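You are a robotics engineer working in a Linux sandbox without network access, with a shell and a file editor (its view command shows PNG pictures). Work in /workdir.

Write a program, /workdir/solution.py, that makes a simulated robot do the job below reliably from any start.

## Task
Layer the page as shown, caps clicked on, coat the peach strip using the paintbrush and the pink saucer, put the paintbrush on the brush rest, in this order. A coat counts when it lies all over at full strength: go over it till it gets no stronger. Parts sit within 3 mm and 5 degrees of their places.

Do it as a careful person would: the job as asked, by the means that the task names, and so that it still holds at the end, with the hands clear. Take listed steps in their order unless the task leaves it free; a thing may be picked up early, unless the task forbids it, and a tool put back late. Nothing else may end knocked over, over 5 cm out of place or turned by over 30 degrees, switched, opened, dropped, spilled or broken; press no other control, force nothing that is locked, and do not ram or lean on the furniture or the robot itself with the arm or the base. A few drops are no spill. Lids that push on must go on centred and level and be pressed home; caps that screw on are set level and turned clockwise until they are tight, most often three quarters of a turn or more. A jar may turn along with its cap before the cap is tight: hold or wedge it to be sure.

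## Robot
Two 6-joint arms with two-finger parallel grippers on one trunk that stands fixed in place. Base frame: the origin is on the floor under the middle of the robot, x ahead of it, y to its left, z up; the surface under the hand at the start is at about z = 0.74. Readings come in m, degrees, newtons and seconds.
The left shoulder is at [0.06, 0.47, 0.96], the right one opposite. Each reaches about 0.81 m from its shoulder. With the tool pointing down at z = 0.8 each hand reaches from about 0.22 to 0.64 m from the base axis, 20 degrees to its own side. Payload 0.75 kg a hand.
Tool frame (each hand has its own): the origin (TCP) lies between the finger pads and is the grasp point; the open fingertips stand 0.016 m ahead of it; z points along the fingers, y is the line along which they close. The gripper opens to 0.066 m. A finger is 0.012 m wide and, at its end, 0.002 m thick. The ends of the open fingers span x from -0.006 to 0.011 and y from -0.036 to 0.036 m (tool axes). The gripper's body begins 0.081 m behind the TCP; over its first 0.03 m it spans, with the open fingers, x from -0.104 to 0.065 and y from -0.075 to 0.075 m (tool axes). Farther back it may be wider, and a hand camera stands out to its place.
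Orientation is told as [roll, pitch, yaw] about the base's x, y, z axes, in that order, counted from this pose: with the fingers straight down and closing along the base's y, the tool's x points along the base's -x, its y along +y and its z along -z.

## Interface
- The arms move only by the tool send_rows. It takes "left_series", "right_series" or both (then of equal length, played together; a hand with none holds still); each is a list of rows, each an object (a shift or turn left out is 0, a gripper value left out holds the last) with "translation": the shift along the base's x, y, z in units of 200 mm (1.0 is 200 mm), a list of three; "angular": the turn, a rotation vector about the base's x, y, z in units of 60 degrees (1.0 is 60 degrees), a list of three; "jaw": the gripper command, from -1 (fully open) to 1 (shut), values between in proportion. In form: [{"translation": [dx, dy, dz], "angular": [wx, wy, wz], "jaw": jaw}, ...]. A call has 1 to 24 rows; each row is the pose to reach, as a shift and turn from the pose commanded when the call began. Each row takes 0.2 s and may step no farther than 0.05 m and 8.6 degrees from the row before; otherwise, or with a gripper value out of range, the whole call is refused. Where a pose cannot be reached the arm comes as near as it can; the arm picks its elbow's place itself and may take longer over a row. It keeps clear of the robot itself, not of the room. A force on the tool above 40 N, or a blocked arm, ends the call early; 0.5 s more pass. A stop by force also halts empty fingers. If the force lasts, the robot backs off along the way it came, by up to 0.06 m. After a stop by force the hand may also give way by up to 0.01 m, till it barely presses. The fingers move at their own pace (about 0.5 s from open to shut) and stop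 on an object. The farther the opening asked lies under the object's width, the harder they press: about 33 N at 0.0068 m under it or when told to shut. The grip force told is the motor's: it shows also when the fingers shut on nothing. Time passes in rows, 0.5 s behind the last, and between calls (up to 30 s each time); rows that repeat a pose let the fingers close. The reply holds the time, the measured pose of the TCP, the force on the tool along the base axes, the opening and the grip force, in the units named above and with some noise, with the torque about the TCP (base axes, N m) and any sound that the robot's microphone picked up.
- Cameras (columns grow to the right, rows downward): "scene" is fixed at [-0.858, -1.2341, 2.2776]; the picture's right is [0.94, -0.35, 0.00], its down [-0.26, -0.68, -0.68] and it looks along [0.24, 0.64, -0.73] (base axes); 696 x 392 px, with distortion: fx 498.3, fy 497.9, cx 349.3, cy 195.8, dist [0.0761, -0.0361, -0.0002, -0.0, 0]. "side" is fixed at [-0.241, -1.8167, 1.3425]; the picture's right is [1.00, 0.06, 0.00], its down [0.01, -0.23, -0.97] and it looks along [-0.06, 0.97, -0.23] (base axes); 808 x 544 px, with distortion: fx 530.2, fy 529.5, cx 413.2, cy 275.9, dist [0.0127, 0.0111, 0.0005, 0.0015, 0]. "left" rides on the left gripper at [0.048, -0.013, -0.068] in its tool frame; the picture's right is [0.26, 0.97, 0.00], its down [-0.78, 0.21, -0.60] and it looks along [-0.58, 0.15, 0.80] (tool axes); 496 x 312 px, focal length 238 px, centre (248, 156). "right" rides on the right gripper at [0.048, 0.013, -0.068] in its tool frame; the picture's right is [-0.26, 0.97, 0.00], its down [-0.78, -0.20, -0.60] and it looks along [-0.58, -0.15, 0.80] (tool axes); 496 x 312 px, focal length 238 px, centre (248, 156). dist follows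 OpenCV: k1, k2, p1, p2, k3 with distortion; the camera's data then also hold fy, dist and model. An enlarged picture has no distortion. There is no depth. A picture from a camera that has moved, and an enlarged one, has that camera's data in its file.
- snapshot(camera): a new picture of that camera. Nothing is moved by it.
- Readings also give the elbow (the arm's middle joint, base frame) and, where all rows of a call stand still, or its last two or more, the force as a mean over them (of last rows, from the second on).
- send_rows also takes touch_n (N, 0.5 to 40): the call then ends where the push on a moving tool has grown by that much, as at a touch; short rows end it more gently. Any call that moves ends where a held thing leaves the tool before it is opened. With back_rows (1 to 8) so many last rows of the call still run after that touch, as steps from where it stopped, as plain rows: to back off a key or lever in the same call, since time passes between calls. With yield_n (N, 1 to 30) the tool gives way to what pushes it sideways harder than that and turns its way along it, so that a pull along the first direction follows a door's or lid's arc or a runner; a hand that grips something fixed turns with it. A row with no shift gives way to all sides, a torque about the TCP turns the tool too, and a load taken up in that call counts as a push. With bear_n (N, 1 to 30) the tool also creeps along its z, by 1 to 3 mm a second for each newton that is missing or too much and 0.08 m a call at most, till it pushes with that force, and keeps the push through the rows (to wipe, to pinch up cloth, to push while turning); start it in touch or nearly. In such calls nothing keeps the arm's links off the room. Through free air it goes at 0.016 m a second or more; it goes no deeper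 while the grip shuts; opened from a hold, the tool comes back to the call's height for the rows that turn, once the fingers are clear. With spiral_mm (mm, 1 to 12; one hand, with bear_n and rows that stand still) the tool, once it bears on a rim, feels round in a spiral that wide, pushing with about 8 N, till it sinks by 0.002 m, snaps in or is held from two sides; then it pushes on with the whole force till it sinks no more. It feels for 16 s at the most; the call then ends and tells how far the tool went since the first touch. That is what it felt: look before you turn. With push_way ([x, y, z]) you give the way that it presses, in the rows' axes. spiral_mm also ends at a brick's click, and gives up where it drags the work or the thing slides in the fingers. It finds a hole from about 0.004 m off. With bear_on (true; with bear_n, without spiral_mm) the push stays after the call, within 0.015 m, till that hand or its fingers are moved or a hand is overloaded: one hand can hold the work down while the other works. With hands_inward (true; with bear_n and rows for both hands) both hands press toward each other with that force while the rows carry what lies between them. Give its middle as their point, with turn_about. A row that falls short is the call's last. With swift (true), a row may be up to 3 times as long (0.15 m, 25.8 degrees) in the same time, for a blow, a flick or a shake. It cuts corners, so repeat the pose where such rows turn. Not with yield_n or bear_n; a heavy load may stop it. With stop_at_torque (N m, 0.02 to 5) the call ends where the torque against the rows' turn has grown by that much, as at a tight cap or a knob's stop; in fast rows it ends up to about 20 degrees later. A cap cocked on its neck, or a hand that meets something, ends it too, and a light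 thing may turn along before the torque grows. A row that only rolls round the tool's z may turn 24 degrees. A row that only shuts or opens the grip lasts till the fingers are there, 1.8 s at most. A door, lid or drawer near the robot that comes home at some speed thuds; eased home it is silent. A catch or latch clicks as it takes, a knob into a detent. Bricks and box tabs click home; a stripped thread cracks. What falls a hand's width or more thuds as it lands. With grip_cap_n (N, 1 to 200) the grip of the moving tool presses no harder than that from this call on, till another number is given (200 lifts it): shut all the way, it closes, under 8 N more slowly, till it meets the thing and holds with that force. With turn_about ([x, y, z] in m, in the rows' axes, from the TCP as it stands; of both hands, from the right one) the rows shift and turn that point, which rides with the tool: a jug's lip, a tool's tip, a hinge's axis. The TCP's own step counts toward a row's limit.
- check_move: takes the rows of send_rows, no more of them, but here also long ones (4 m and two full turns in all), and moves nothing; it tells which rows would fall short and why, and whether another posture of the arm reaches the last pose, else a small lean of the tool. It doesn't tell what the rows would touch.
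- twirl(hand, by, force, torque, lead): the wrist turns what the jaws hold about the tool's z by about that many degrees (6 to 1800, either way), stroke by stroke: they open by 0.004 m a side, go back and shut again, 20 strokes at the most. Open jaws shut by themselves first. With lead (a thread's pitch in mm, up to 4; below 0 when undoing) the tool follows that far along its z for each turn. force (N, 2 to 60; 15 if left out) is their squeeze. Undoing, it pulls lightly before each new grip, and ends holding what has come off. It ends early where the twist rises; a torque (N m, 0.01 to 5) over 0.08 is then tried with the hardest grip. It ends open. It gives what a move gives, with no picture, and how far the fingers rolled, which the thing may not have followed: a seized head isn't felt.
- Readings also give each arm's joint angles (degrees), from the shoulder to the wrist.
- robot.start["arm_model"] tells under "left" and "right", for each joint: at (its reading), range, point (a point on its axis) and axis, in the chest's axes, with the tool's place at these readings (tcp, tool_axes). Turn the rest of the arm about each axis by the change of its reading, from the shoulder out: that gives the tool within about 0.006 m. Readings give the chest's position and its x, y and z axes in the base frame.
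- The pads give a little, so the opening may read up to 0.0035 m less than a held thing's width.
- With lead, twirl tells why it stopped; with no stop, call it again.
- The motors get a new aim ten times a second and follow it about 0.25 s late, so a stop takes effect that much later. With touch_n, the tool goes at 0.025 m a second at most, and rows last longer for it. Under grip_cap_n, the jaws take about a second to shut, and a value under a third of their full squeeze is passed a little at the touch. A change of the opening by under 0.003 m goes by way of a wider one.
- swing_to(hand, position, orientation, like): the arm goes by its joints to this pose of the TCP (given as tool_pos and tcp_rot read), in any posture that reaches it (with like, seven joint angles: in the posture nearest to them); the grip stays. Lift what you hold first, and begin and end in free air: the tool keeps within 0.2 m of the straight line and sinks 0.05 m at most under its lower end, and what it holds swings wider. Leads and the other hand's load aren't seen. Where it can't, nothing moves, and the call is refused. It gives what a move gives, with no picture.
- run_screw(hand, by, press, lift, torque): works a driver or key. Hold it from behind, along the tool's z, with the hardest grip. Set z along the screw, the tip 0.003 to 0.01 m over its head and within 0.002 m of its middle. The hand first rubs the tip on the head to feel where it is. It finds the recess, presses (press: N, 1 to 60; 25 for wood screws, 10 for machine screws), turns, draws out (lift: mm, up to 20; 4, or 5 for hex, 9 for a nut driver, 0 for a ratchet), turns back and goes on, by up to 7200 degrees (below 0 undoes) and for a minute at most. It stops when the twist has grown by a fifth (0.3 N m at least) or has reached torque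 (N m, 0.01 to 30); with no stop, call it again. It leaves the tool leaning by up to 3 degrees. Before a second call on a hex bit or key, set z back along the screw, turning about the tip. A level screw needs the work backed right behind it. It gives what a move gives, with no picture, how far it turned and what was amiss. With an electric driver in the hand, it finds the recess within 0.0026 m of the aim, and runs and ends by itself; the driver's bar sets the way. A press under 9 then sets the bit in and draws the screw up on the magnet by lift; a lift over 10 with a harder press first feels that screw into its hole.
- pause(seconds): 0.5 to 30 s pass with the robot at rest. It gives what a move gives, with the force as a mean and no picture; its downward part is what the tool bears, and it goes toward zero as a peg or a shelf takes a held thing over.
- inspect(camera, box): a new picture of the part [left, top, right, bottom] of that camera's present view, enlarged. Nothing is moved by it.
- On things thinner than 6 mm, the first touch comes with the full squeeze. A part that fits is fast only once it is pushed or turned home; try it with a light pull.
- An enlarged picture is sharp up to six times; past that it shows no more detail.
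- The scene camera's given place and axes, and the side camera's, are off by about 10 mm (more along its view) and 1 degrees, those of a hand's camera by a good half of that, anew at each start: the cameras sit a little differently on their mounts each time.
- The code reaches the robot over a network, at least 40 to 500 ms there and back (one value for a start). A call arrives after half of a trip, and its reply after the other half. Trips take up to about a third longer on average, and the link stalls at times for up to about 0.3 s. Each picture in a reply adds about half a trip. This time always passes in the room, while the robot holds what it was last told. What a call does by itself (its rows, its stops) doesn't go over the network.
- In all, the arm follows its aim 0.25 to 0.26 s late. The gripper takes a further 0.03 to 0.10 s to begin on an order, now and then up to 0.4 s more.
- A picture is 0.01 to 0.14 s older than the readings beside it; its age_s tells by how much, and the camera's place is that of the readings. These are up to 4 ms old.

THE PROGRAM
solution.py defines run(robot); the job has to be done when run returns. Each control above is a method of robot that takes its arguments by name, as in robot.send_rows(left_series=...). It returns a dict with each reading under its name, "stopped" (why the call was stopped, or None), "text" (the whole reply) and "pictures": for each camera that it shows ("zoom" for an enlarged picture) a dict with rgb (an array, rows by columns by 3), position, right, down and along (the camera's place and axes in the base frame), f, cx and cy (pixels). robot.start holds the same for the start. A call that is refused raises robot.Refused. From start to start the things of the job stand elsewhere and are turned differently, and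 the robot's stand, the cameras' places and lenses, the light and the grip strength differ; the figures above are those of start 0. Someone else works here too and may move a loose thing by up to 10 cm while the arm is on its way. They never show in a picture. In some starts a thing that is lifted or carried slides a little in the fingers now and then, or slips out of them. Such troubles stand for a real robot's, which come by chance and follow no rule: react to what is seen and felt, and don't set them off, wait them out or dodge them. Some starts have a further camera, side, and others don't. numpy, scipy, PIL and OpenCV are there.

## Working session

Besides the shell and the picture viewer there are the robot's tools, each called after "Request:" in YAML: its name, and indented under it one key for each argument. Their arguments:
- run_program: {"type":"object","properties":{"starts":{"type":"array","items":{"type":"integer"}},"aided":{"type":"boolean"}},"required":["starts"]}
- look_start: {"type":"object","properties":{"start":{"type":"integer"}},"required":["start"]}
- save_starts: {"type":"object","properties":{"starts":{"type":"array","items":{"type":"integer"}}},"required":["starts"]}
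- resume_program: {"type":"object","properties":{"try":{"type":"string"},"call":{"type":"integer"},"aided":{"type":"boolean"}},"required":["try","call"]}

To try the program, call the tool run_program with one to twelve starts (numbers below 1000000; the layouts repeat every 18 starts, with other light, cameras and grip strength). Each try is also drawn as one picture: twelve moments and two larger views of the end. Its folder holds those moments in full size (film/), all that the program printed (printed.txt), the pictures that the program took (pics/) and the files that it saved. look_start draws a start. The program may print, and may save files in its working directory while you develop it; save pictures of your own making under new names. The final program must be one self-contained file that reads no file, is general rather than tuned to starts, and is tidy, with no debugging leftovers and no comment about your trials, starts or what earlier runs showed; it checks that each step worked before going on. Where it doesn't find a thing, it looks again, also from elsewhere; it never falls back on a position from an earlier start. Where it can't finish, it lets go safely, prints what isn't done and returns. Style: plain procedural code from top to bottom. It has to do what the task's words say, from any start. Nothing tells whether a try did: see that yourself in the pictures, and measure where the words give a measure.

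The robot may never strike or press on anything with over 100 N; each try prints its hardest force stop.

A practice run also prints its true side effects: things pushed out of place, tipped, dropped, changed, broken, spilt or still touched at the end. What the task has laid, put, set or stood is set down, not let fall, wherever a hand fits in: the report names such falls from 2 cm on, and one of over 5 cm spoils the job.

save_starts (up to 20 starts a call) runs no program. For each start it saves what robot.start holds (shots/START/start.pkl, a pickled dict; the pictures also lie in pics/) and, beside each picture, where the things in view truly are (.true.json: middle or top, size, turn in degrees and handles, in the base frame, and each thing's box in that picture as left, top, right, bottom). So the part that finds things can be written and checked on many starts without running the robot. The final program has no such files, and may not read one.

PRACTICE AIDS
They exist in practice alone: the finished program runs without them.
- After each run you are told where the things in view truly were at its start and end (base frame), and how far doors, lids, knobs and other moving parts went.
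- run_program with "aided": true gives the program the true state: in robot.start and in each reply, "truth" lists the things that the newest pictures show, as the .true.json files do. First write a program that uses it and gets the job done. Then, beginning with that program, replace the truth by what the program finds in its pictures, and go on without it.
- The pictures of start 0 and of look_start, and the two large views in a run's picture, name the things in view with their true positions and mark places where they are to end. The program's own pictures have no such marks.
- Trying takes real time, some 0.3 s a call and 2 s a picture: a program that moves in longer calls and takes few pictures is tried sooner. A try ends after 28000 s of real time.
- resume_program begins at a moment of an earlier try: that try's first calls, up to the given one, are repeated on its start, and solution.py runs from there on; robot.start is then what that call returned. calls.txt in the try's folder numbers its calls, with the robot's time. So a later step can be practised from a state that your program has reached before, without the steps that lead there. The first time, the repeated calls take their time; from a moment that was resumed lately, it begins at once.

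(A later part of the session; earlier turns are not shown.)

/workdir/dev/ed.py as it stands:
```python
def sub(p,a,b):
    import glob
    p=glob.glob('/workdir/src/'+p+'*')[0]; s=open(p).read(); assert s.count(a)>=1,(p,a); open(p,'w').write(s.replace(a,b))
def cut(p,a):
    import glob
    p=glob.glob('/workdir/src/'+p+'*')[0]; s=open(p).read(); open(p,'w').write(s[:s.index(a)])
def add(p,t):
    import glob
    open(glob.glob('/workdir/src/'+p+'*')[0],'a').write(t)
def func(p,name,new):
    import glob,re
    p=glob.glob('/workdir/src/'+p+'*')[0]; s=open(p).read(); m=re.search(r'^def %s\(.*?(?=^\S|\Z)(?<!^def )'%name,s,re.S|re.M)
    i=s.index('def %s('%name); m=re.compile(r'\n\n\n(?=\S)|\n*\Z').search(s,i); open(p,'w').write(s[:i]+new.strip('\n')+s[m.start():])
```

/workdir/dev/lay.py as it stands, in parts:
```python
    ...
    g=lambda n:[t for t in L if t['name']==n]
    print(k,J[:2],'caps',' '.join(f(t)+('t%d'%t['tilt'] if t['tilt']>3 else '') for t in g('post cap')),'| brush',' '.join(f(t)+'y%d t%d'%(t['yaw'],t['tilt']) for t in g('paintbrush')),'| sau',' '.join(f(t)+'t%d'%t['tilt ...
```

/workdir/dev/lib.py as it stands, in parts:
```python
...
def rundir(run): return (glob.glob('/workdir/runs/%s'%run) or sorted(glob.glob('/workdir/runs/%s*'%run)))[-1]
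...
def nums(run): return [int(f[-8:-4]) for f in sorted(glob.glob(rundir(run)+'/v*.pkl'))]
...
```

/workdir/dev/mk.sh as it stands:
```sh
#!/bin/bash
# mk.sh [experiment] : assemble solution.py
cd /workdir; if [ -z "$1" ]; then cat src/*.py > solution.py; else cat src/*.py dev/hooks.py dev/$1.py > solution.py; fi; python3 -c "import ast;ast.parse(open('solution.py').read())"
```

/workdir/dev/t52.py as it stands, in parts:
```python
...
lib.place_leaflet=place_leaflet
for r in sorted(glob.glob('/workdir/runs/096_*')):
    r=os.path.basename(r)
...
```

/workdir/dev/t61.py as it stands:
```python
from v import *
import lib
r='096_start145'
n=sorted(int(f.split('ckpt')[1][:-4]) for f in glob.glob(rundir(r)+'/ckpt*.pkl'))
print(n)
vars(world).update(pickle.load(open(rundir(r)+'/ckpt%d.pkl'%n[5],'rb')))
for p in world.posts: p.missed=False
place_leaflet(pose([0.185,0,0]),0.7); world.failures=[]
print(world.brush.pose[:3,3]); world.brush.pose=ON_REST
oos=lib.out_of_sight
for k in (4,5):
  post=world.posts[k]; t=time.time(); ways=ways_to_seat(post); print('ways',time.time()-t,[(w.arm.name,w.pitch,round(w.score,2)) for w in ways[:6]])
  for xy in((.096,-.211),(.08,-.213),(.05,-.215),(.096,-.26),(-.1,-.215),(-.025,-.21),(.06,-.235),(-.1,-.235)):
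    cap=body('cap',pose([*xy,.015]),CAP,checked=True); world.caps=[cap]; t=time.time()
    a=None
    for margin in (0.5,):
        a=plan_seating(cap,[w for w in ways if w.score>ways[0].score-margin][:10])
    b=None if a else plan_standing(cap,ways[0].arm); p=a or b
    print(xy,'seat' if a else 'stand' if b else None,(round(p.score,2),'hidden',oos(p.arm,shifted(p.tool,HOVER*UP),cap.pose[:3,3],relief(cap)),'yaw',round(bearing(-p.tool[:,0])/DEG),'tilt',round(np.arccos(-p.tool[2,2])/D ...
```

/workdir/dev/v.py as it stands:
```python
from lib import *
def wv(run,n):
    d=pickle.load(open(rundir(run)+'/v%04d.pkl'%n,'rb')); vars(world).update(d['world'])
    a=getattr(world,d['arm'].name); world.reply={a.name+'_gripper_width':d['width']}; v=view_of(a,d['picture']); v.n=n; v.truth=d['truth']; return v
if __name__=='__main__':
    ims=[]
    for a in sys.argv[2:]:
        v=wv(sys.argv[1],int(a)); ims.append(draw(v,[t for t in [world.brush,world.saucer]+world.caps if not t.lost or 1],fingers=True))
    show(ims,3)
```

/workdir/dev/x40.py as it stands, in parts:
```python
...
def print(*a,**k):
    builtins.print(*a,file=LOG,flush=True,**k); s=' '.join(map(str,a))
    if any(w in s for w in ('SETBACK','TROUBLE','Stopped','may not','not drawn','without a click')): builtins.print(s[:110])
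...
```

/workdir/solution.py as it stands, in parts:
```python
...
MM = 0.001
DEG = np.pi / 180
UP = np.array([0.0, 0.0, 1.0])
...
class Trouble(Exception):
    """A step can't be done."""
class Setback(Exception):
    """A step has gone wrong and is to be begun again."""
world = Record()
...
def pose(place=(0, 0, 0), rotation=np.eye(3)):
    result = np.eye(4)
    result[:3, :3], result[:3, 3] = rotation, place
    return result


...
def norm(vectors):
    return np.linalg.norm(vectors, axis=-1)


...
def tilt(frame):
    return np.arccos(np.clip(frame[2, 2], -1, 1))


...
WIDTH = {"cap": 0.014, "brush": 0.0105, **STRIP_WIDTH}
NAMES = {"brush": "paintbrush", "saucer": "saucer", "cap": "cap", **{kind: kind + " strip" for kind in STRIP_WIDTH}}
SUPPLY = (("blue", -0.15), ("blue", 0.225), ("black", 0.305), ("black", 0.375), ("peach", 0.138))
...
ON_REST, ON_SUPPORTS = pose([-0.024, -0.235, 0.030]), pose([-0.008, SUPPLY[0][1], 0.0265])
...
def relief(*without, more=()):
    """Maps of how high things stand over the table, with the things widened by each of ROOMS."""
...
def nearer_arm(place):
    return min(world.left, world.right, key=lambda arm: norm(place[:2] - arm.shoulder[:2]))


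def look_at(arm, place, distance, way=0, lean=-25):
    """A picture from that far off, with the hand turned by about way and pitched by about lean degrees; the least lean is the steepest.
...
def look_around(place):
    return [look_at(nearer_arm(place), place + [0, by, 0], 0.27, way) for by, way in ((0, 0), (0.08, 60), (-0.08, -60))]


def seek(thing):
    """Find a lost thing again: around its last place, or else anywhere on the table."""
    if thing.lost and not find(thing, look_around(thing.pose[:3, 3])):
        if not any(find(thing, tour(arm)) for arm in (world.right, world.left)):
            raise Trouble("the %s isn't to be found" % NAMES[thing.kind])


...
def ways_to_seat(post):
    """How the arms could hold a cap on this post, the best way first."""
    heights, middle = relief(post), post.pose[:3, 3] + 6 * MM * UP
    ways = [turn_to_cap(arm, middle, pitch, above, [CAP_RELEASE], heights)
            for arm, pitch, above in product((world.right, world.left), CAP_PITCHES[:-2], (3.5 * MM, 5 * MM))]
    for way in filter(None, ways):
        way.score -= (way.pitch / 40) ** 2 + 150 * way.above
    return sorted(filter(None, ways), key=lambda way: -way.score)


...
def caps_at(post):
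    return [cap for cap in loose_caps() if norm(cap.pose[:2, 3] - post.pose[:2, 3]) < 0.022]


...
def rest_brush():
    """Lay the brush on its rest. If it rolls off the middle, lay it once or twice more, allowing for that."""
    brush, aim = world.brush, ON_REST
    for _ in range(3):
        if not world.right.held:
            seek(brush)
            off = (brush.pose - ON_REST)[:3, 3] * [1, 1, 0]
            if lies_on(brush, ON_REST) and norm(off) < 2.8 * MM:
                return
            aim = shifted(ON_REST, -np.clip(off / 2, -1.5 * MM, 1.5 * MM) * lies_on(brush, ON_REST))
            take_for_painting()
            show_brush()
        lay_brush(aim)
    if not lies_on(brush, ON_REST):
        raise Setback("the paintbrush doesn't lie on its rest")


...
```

View /workdir/view/b.png

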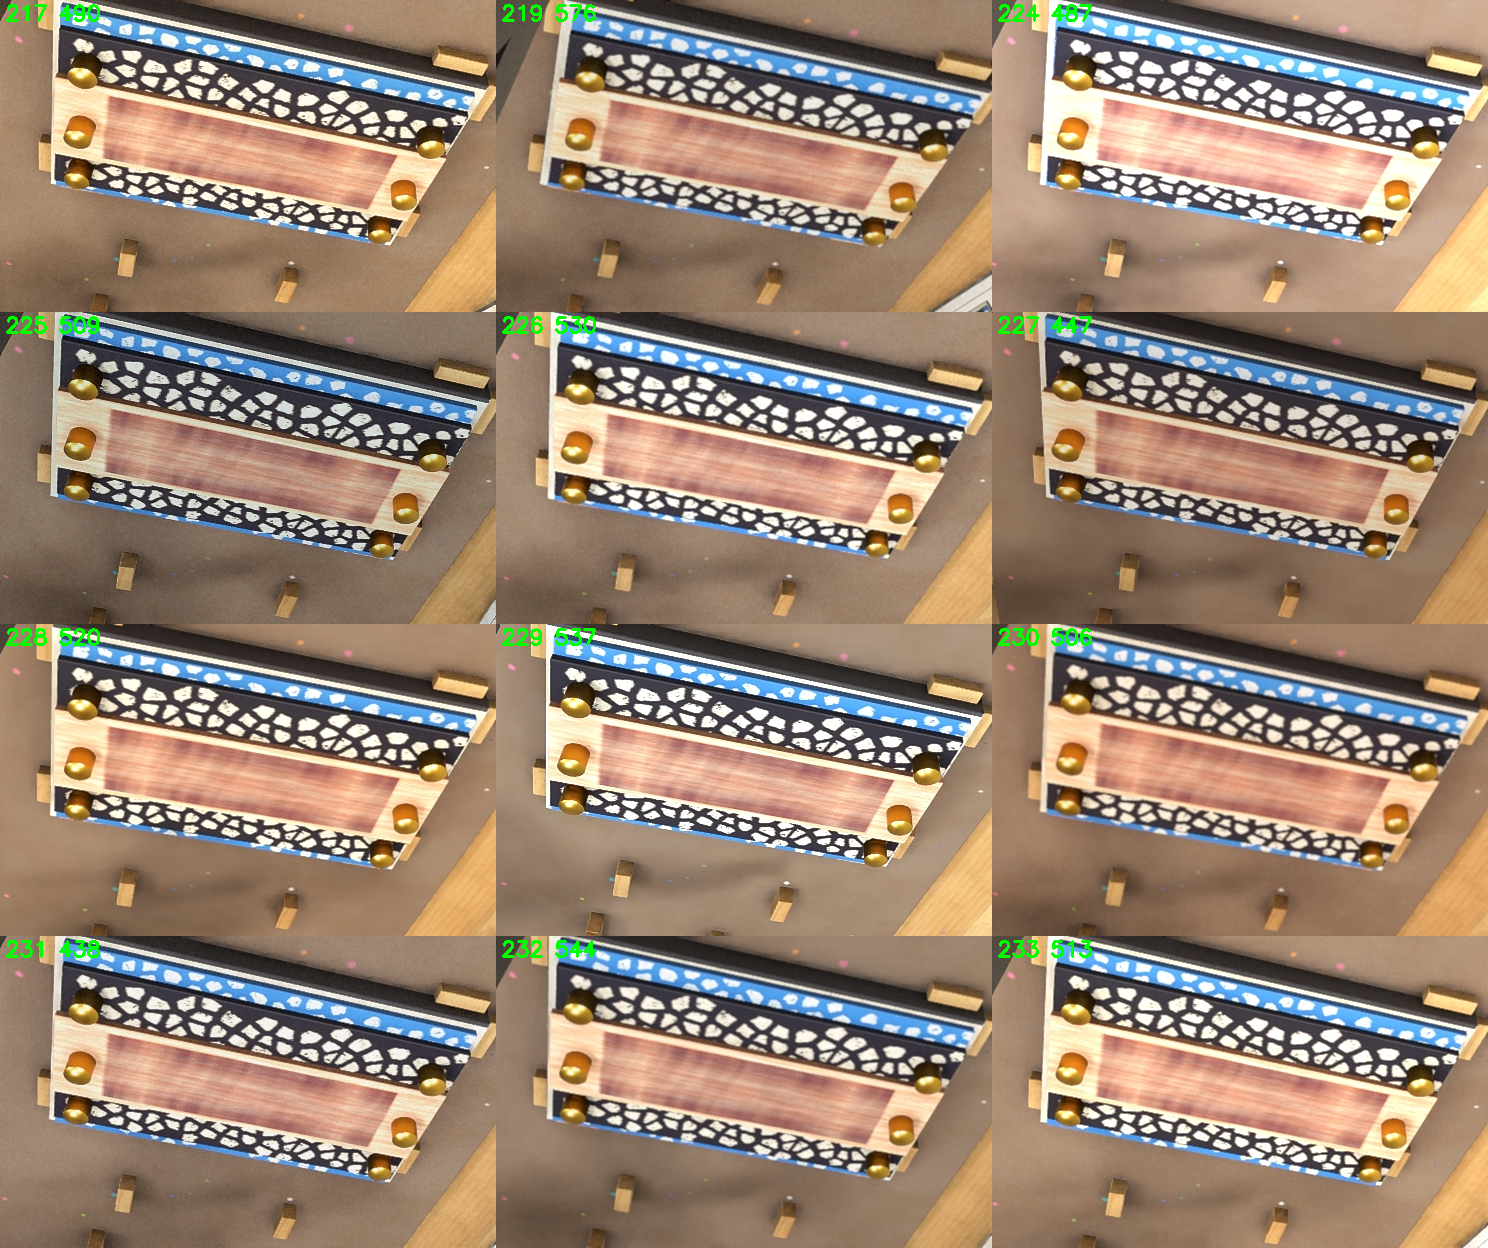

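```bash
cd /workdir/dev; cp ../solution.py solution_v15.py; cat > t64.py <<'E'
from v import *
for r in sorted(glob.glob('/workdir/runs/101_*'))+sorted(glob.glob('/workdir/runs/096_*')):
    r=r.split('/')[-1]
    n=max(int(f.split('ckpt')[1][:-4]) for f in glob.glob(rundir(r)+'/ckpt*.pkl'))
    w=pickle.load(open(rundir(r)+'/ckpt%d.pkl'%n,'rb'))
    d=pickle.load(open(rundir(r)+'/v%04d.pkl'%nums(r)[-1],'rb')); T=d['truth']
    try:
        items=T if isinstance(T,list) else T.get('things',T)
        get=lambda name:[t for t in items if t.get('name')==name][0]
        b=get('paintbrush'); s=get('brush rest'); tb=np.array(b.get('middle'))-np.array(s.get('top'))
        print(r,'true',(tb*1e3).round(1),'seen',((w['brush'].pose[:3,3]-[-.025,-.235,.025])*1e3).round(1), round(tilt(w['brush'].pose)/DEG))
    except Exception as e: print(r,repr(e),str(T)[:300])
E
python t64.py
```

```text
101_start147 TypeError("unsupported operand type(s) for -: 'NoneType' and 'float'") [{'name': 'blue strip', 'centre': [0.539, 0.09, 0.763], 'size': [0.056, 0.2, 0.004], 'yaw': -90.0, 'tilt': 0, 'foot_top_z': [0.761, 0.765]}, {'name': 'blue strip', 'centre': [0.539, 0.009, 0.763], 'size': [0.056, 0.2, 0.004], 'yaw': -90.0, 'tilt': 0, 'foot_top_z': [0.761, 0.765]}, {'name': 'black st
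101_start148 TypeError("unsupported operand type(s) for -: 'NoneType' and 'float'") [{'name': 'blue strip', 'centre': [0.541, -0.01, 0.763], 'size': [0.056, 0.2, 0.004], 'yaw': -90.0, 'tilt': 0, 'foot_top_z': [0.761, 0.765]}, {'name': 'blue strip', 'centre': [0.541, -0.089, 0.763], 'size': [0.056, 0.2, 0.004], 'yaw': -90.0, 'tilt': 0, 'foot_top_z': [0.761, 0.765]}, {'name': 'black 
101_start149 TypeError("unsupported operand type(s) for -: 'NoneType' and 'float'") [{'name': 'blue strip', 'centre': [0.49, 0.139, 0.763], 'size': [0.056, 0.2, 0.004], 'yaw': -90.0, 'tilt': 0, 'foot_top_z': [0.761, 0.765]}, {'name': 'blue strip', 'centre': [0.49, 0.06, 0.763], 'size': [0.056, 0.2, 0.004], 'yaw': -90.0, 'tilt': 0, 'foot_top_z': [0.761, 0.765]}, {'name': 'black stri
101_start150 TypeError("unsupported operand type(s) for -: 'NoneType' and 'float'") [{'name': 'blue strip', 'centre': [0.489, 0.04, 0.763], 'size': [0.056, 0.2, 0.004], 'yaw': -90.0, 'tilt': 0, 'foot_top_z': [0.761, 0.765]}, {'name': 'blue strip', 'centre': [0.489, -0.04, 0.763], 'size': [0.056, 0.2, 0.004], 'yaw': -90.0, 'tilt': 0, 'foot_top_z': [0.761, 0.765]}, {'name': 'black st
101_start151 TypeError("unsupported operand type(s) for -: 'NoneType' and 'float'") [{'name': 'blue strip', 'centre': [0.439, 0.04, 0.763], 'size': [0.056, 0.2, 0.004], 'yaw': -90.0, 'tilt': 0, 'foot_top_z': [0.761, 0.765]}, {'name': 'blue strip', 'centre': [0.44, -0.04, 0.763], 'size': [0.056, 0.2, 0.004], 'yaw': -90.0, 'tilt': 0, 'foot_top_z': [0.761, 0.765]}, {'name': 'black str
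101_start152 TypeError("unsupported operand type(s) for -: 'NoneType' and 'float'") [{'name': 'blue strip', 'centre': [0.44, 0.09, 0.763], 'size': [0.056, 0.2, 0.004], 'yaw': -90.0, 'tilt': 0, 'foot_top_z': [0.761, 0.765]}, {'name': 'blue strip', 'centre': [0.44, 0.01, 0.763], 'size': [0.056, 0.2, 0.004], 'yaw': -90.0, 'tilt': 0, 'foot_top_z': [0.761, 0.765]}, {'name': 'black strip
101_start153 TypeError("unsupported operand type(s) for -: 'NoneType' and 'float'") [{'name': 'blue strip', 'centre': [0.439, 0.14, 0.763], 'size': [0.056, 0.2, 0.004], 'yaw': -90.0, 'tilt': 0, 'foot_top_z': [0.761, 0.765]}, {'name': 'blue strip', 'centre': [0.44, 0.059, 0.763], 'size': [0.056, 0.2, 0.004], 'yaw': -90.0, 'tilt': 0, 'foot_top_z': [0.761, 0.765]}, {'name': 'black str
101_start154 TypeError("unsupported operand type(s) for -: 'NoneType' and 'float'") [{'name': 'blue strip', 'centre': [0.49, 0.139, 0.763], 'size': [0.056, 0.2, 0.004], 'yaw': -90.0, 'tilt': 0, 'foot_top_z': [0.761, 0.765]}, {'name': 'blue strip', 'centre': [0.49, 0.059, 0.763], 'size': [0.056, 0.2, 0.004], 'yaw': -90.0, 'tilt': 0, 'foot_top_z': [0.761, 0.765]}, {'name': 'black str
101_start155 TypeError("unsupported operand type(s) for -: 'NoneType' and 'float'") [{'name': 'blue strip', 'centre': [0.49, 0.09, 0.763], 'size': [0.056, 0.2, 0.004], 'yaw': -90.0, 'tilt': 0, 'foot_top_z': [0.761, 0.765]}, {'name': 'blue strip', 'centre': [0.49, 0.01, 0.763], 'size': [0.056, 0.2, 0.004], 'yaw': -90.0, 'tilt': 0, 'foot_top_z': [0.761, 0.765]}, {'name': 'black strip
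101_start156 TypeError("unsupported operand type(s) for -: 'NoneType' and 'float'") [{'name': 'blue strip', 'centre': [0.49, 0.039, 0.763], 'size': [0.056, 0.2, 0.004], 'yaw': -90.0, 'tilt': 0, 'foot_top_z': [0.761, 0.765]}, {'name': 'blue strip', 'centre': [0.489, -0.04, 0.763], 'size': [0.056, 0.2, 0.004], 'yaw': -90.0, 'tilt': 0, 'foot_top_z': [0.761, 0.765]}, {'name': 'black st
101_start157 TypeError("unsupported operand type(s) for -: 'NoneType' and 'float'") [{'name': 'blue strip', 'centre': [0.539, 0.19, 0.763], 'size': [0.056, 0.2, 0.004], 'yaw': -90.0, 'tilt': 0, 'foot_top_z': [0.761, 0.765]}, {'name': 'blue strip', 'centre': [0.54, 0.109, 0.763], 'size': [0.056, 0.2, 0.004], 'yaw': -90.0, 'tilt': 0, 'foot_top_z': [0.761, 0.765]}, {'name': 'black str
101_start158 TypeError("unsupported operand type(s) for -: 'NoneType' and 'float'") [{'name': 'blue strip', 'centre': [0.439, 0.19, 0.763], 'size': [0.056, 0.2, 0.004], 'yaw': -90.0, 'tilt': 0, 'foot_top_z': [0.761, 0.765]}, {'name': 'blue strip', 'centre': [0.44, 0.11, 0.763], 'size': [0.056, 0.2, 0.004], 'yaw': -90.0, 'tilt': 0, 'foot_top_z': [0.761, 0.765]}, {'name': 'black stri
096_start133 TypeError("unsupported operand type(s) for -: 'NoneType' and 'float'") [{'name': 'blue strip', 'centre': [0.44, 0.039, 0.763], 'size': [0.056, 0.2, 0.004], 'yaw': -90.0, 'tilt': 0, 'foot_top_z': [0.761, 0.765]}, {'name': 'blue strip', 'centre': [0.439, -0.041, 0.763], 'size': [0.056, 0.2, 0.004], 'yaw': -90.0, 'tilt': 0, 'foot_top_z': [0.761, 0.765]}, {'name': 'black s
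096_start136 TypeError("unsupported operand type(s) for -: 'NoneType' and 'float'") [{'name': 'blue strip', 'centre': [0.489, 0.14, 0.763], 'size': [0.056, 0.2, 0.004], 'yaw': -90.0, 'tilt': 0, 'foot_top_z': [0.761, 0.765]}, {'name': 'blue strip', 'centre': [0.49, 0.06, 0.763], 'size': [0.056, 0.2, 0.004], 'yaw': -89.0, 'tilt': 0, 'foot_top_z': [0.761, 0.765]}, {'name': 'black stri
096_start137 TypeError("unsupported operand type(s) for -: 'NoneType' and 'float'") [{'name': 'blue strip', 'centre': [0.49, 0.09, 0.763], 'size': [0.056, 0.2, 0.004], 'yaw': -90.0, 'tilt': 0, 'foot_top_z': [0.761, 0.765]}, {'name': 'blue strip', 'centre': [0.49, 0.01, 0.763], 'size': [0.056, 0.2, 0.004], 'yaw': -90.0, 'tilt': 0, 'foot_top_z': [0.761, 0.765]}, {'name': 'black strip
096_start138 TypeError("unsupported operand type(s) for -: 'NoneType' and 'float'") [{'name': 'blue strip', 'centre': [0.49, 0.039, 0.763], 'size': [0.056, 0.2, 0.004], 'yaw': -90.0, 'tilt': 0, 'foot_top_z': [0.761, 0.765]}, {'name': 'blue strip', 'centre': [0.49, -0.04, 0.763], 'size': [0.056, 0.2, 0.004], 'yaw': -90.0, 'tilt': 0, 'foot_top_z': [0.761, 0.765]}, {'name': 'black str
096_start139 TypeError("unsupported operand type(s) for -: 'NoneType' and 'float'") [{'name': 'blue strip', 'centre': [0.539, 0.191, 0.763], 'size': [0.056, 0.2, 0.004], 'yaw': -90.0, 'tilt': 0, 'foot_top_z': [0.761, 0.765]}, {'name': 'blue strip', 'centre': [0.539, 0.11, 0.763], 'size': [0.056, 0.2, 0.004], 'yaw': -90.0, 'tilt': 0, 'foot_top_z': [0.761, 0.765]}, {'name': 'black st
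096_start140 TypeError("unsupported operand type(s) for -: 'NoneType' and 'float'") [{'name': 'blue strip', 'centre': [0.439, 0.189, 0.763], 'size': [0.056, 0.2, 0.004], 'yaw': -90.0, 'tilt': 0, 'foot_top_z': [0.761, 0.765]}, {'name': 'blue strip', 'centre': [0.439, 0.11, 0.763], 'size': [0.056, 0.2, 0.004], 'yaw': -90.0, 'tilt': 0, 'foot_top_z': [0.761, 0.765]}, {'name': 'black st
096_start141 TypeError("unsupported operand type(s) for -: 'NoneType' and 'float'") [{'name': 'blue strip', 'centre': [0.439, -0.01, 0.763], 'size': [0.056, 0.2, 0.004], 'yaw': -90.0, 'tilt': 0, 'foot_top_z': [0.761, 0.765]}, {'name': 'blue strip', 'centre': [0.439, -0.091, 0.763], 'size': [0.056, 0.2, 0.004], 'yaw': -90.0, 'tilt': 0, 'foot_top_z': [0.761, 0.765]}, {'name': 'black 
096_start142 TypeError("unsupported operand type(s) for -: 'NoneType' and 'float'") [{'name': 'blue strip', 'centre': [0.489, 0.089, 0.763], 'size': [0.056, 0.2, 0.004], 'yaw': -90.0, 'tilt': 0, 'foot_top_z': [0.761, 0.765]}, {'name': 'blue strip', 'centre': [0.489, 0.01, 0.763], 'size': [0.056, 0.2, 0.004], 'yaw': -90.0, 'tilt': 0, 'foot_top_z': [0.761, 0.765]}, {'name': 'black st
096_start143 TypeError("unsupported operand type(s) for -: 'NoneType' and 'float'") [{'name': 'blue strip', 'centre': [0.441, -0.011, 0.763], 'size': [0.056, 0.2, 0.004], 'yaw': -90.0, 'tilt': 0, 'foot_top_z': [0.761, 0.765]}, {'name': 'blue strip', 'centre': [0.439, -0.091, 0.763], 'size': [0.056, 0.2, 0.004], 'yaw': -90.0, 'tilt': 0, 'foot_top_z': [0.761, 0.765]}, {'name': 'black
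096_start144 TypeError("unsupported operand type(s) for -: 'NoneType' and 'float'") [{'name': 'blue strip', 'centre': [0.439, 0.089, 0.763], 'size': [0.056, 0.2, 0.004], 'yaw': -90.0, 'tilt': 0, 'foot_top_z': [0.761, 0.765]}, {'name': 'blue strip', 'centre': [0.439, 0.01, 0.763], 'size': [0.056, 0.2, 0.004], 'yaw': -90.0, 'tilt': 0, 'foot_top_z': [0.761, 0.765]}, {'name': 'black st
096_start145 TypeError("unsupported operand type(s) for -: 'NoneType' and 'float'") [{'name': 'blue strip', 'centre': [0.49, 0.04, 0.763], 'size': [0.056, 0.2, 0.004], 'yaw': -90.0, 'tilt': 0, 'foot_top_z': [0.761, 0.765]}, {'name': 'blue strip', 'centre': [0.49, -0.04, 0.763], 'size': [0.056, 0.2, 0.004], 'yaw': -90.0, 'tilt': 0, 'foot_top_z': [0.761, 0.765]}, {'name': 'black stri
096_start146 TypeError("unsupported operand type(s) for -: 'NoneType' and 'float'") [{'name': 'blue strip', 'centre': [0.491, 0.039, 0.763], 'size': [0.056, 0.2, 0.004], 'yaw': -90.0, 'tilt': 0, 'foot_top_z': [0.761, 0.765]}, {'name': 'blue strip', 'centre': [0.489, -0.041, 0.763], 'size': [0.056, 0.2, 0.004], 'yaw': -90.0, 'tilt': 0, 'foot_top_z': [0.761, 0.765]}, {'name': 'black 
```

```bash
cd /workdir/dev; sed -i "s/b.get('middle')/b['centre']/; s/s.get('top')/s.get('top') or s['centre']/; s/str(T)\[:300\]/str(T)[:30]/" t64.py; sed -i "s/round(tilt(w\['brush'\].pose)\/DEG))/round(tilt(w['brush'].pose)\/DEG), b['tilt'], 'roll held', round(roll_of(w['right'].grip)))/" t64.py; python t64.py
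```

```text
101_start147 true [ 0. -1.  6.] seen [-0.2 -1.3  5.2] 41 45 roll held -30
101_start148 true [0. 0. 5.] seen [0.8 0.  5. ] 0 1 roll held -30
101_start149 true [0. 2. 6.] seen [-0.1  1.7  5. ] 0 1 roll held -30
101_start150 true [-1.  0.  6.] seen [ 0.2 -0.8  5. ] 0 1 roll held -30
101_start151 true [0. 0. 5.] seen [-0.2 -0.5  5. ] 0 1 roll held -30
101_start152 true [0. 0. 6.] seen [1.  0.1 5. ] 0 1 roll held -30
101_start153 true [1. 2. 6.] seen [1.1 1.9 5. ] 0 1 roll held -30
101_start154 true [ 1. -3.  5.] seen [ 2.  -3.2  3.5] 40 45 roll held -30
101_start155 true [ 1. -2.  5.] seen [ 1.3 -2.1  4.3] 41 45 roll held -30
101_start156 true [0. 1. 5.] seen [-0.2  0.8  5. ] 0 1 roll held -30
101_start157 true [ 1. -1.  6.] seen [ 0.4 -1.1  5. ] 0 1 roll held -30
101_start158 true [0. 1. 6.] seen [-0.1  1.5  5. ] 0 1 roll held -30
096_start133 true [1. 0. 5.] seen [ 0.8 -0.2  5. ] 0 1 roll held -30
096_start136 true [0. 0. 5.] seen [ 0.4 -0.8  5. ] 0 1 roll held -30
096_start137 true [0. 2. 6.] seen [-0.5  1.4  5. ] 0 1 roll held -30
096_start138 true [0. 0. 5.] seen [1.  0.4 5. ] 0 1 roll held -30
096_start139 true [ 1. -2.  6.] seen [ 0.3 -2.   5. ] 0 1 roll held -30
096_start140 true [0. 2. 5.] seen [-0.6  2.1  5. ] 0 1 roll held -30
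096_start141 true [0. 0. 5.] seen [0.1 0.3 5. ] 0 1 roll held -30
096_start142 true [0. 1. 6.] seen [0.8 1.6 5. ] 0 1 roll held -30
096_start143 true [-1. -2.  5.] seen [-0.7 -2.1  5. ] 0 1 roll held -30
096_start144 true [-1. -1.  5.] seen [-1.2 -0.7  5. ] 0 1 roll held -30
096_start145 true [ 0. -1.  6.] seen [-0.1 -1.   5. ] 0 26 roll held -30
096_start146 true [0. 2. 5.] seen [0.4 1.9 5. ] 0 1 roll held -30
```

```bash
cd /workdir/dev; cat > e72.py <<'E'
from ed import *
sub('87','norm(off) < 2.8 * MM','norm(off) < 2.3 * MM')
sub('87','lay it once or twice more, allowing for that','lay it again, allowing for that')
sub('87','''    brush, aim = world.brush, ON_REST
    for _ in range(3):''','''    brush, aim = world.brush, ON_REST
    for _ in range(4):''')
sub('50','''raise Trouble("the %s isn't to be found" % NAMES[thing.kind])''','''raise Setback("the %s isn't to be found" % NAMES[thing.kind])''')
sub('50','''    return [look_at(nearer_arm(place), place + [0, by, 0], 0.27, way) for by, way in ((0, 0), (0.08, 60), (-0.08, -60))]''',
'''    """Three views of that place and its surroundings; after several setbacks, from other sides."""
    turn = 40 * (world.setbacks // 3)
    return [look_at(nearer_arm(place), place + [0, by, 0], 0.27, way + turn) for by, way in ((0, 0), (0.08, 60), (-0.08, -60))]''')
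sub('80','heights, middle = relief(post), post.pose[:3, 3] + 6 * MM * UP','heights, middle = relief(post, *caps_at(post)), post.pose[:3, 3] + 6 * MM * UP')
E
python e72.py; cd ..; dev/mk.sh; cp -r src dev/src_v16; diff dev/solution_v15.py solution.py; sed -n 1,32p solution.py; cd dev; python t61.py | head -5
```

```text
1124c1124,1126
<     return [look_at(nearer_arm(place), place + [0, by, 0], 0.27, way) for by, way in ((0, 0), (0.08, 60), (-0.08, -60))]
---
>     """Three views of that place and its surroundings; after several setbacks, from other sides."""
>     turn = 40 * (world.setbacks // 3)
>     return [look_at(nearer_arm(place), place + [0, by, 0], 0.27, way + turn) for by, way in ((0, 0), (0.08, 60), (-0.08, -60))]
1131c1133
<             raise Trouble("the %s isn't to be found" % NAMES[thing.kind])
---
>             raise Setback("the %s isn't to be found" % NAMES[thing.kind])
1478c1480
<     heights, middle = relief(post), post.pose[:3, 3] + 6 * MM * UP
---
>     heights, middle = relief(post, *caps_at(post)), post.pose[:3, 3] + 6 * MM * UP
1985c1987
<     """Lay the brush on its rest. If it rolls off the middle, lay it once or twice more, allowing for that."""
---
>     """Lay the brush on its rest. If it rolls off the middle, lay it again, allowing for that."""
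1987c1989
<     for _ in range(3):
---
>     for _ in range(4):
1991c1993
<             if lies_on(brush, ON_REST) and norm(off) < 2.8 * MM:
---
>             if lies_on(brush, ON_REST) and norm(off) < 2.3 * MM:
"""Layer the journal page, cap its posts, coat the peach strip and lay the brush on its rest.

Places are kept in the board's frame: its origin lies on the table under the middle of the page,
x runs along the strips, away from the robot, and z up. Each arm finds this frame, and the errors
of its own joints and camera, by fitting known outlines to the pictures of its hand camera.
"""
import re
from itertools import product

import cv2
import numpy as np
from scipy.ndimage import map_coordinates, maximum_filter1d, uniform_filter1d
from scipy.spatial.transform import Rotation

MM = 0.001
DEG = np.pi / 180
UP = np.array([0.0, 0.0, 1.0])


class Record:
    """Named values."""

    def __init__(self, **values):
        vars(self).update(values)


class Trouble(Exception):
    """A step can't be done."""


class Setback(Exception):
    """A step has gone wrong and is to be begun again."""
[50, 91, 216, 230, 276, 295, 315, 332, 351, 383, 388, 481, 526, 527]
[-0.0218 -0.2347  0.03  ]
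ways 0.0972604751586914 [('right', 34, np.float64(0.52)), ('left', 34, np.float64(0.4)), ('right', 40, np.float64(0.33)), ('right', 34, np.float64(0.31)), ('left', 40, np.float64(0.3)), ('left', 34, np.float64(0.19))]
(0.096, -0.211) seat (np.float64(1.16), 'hidden', np.True_, 'yaw', 56, 'tilt', 34) 0.1s
(0.08, -0.213) stand (np.float64(-0.77), 'hidden', np.False_, 'yaw', 87, 'tilt', 0) 1.9s
```

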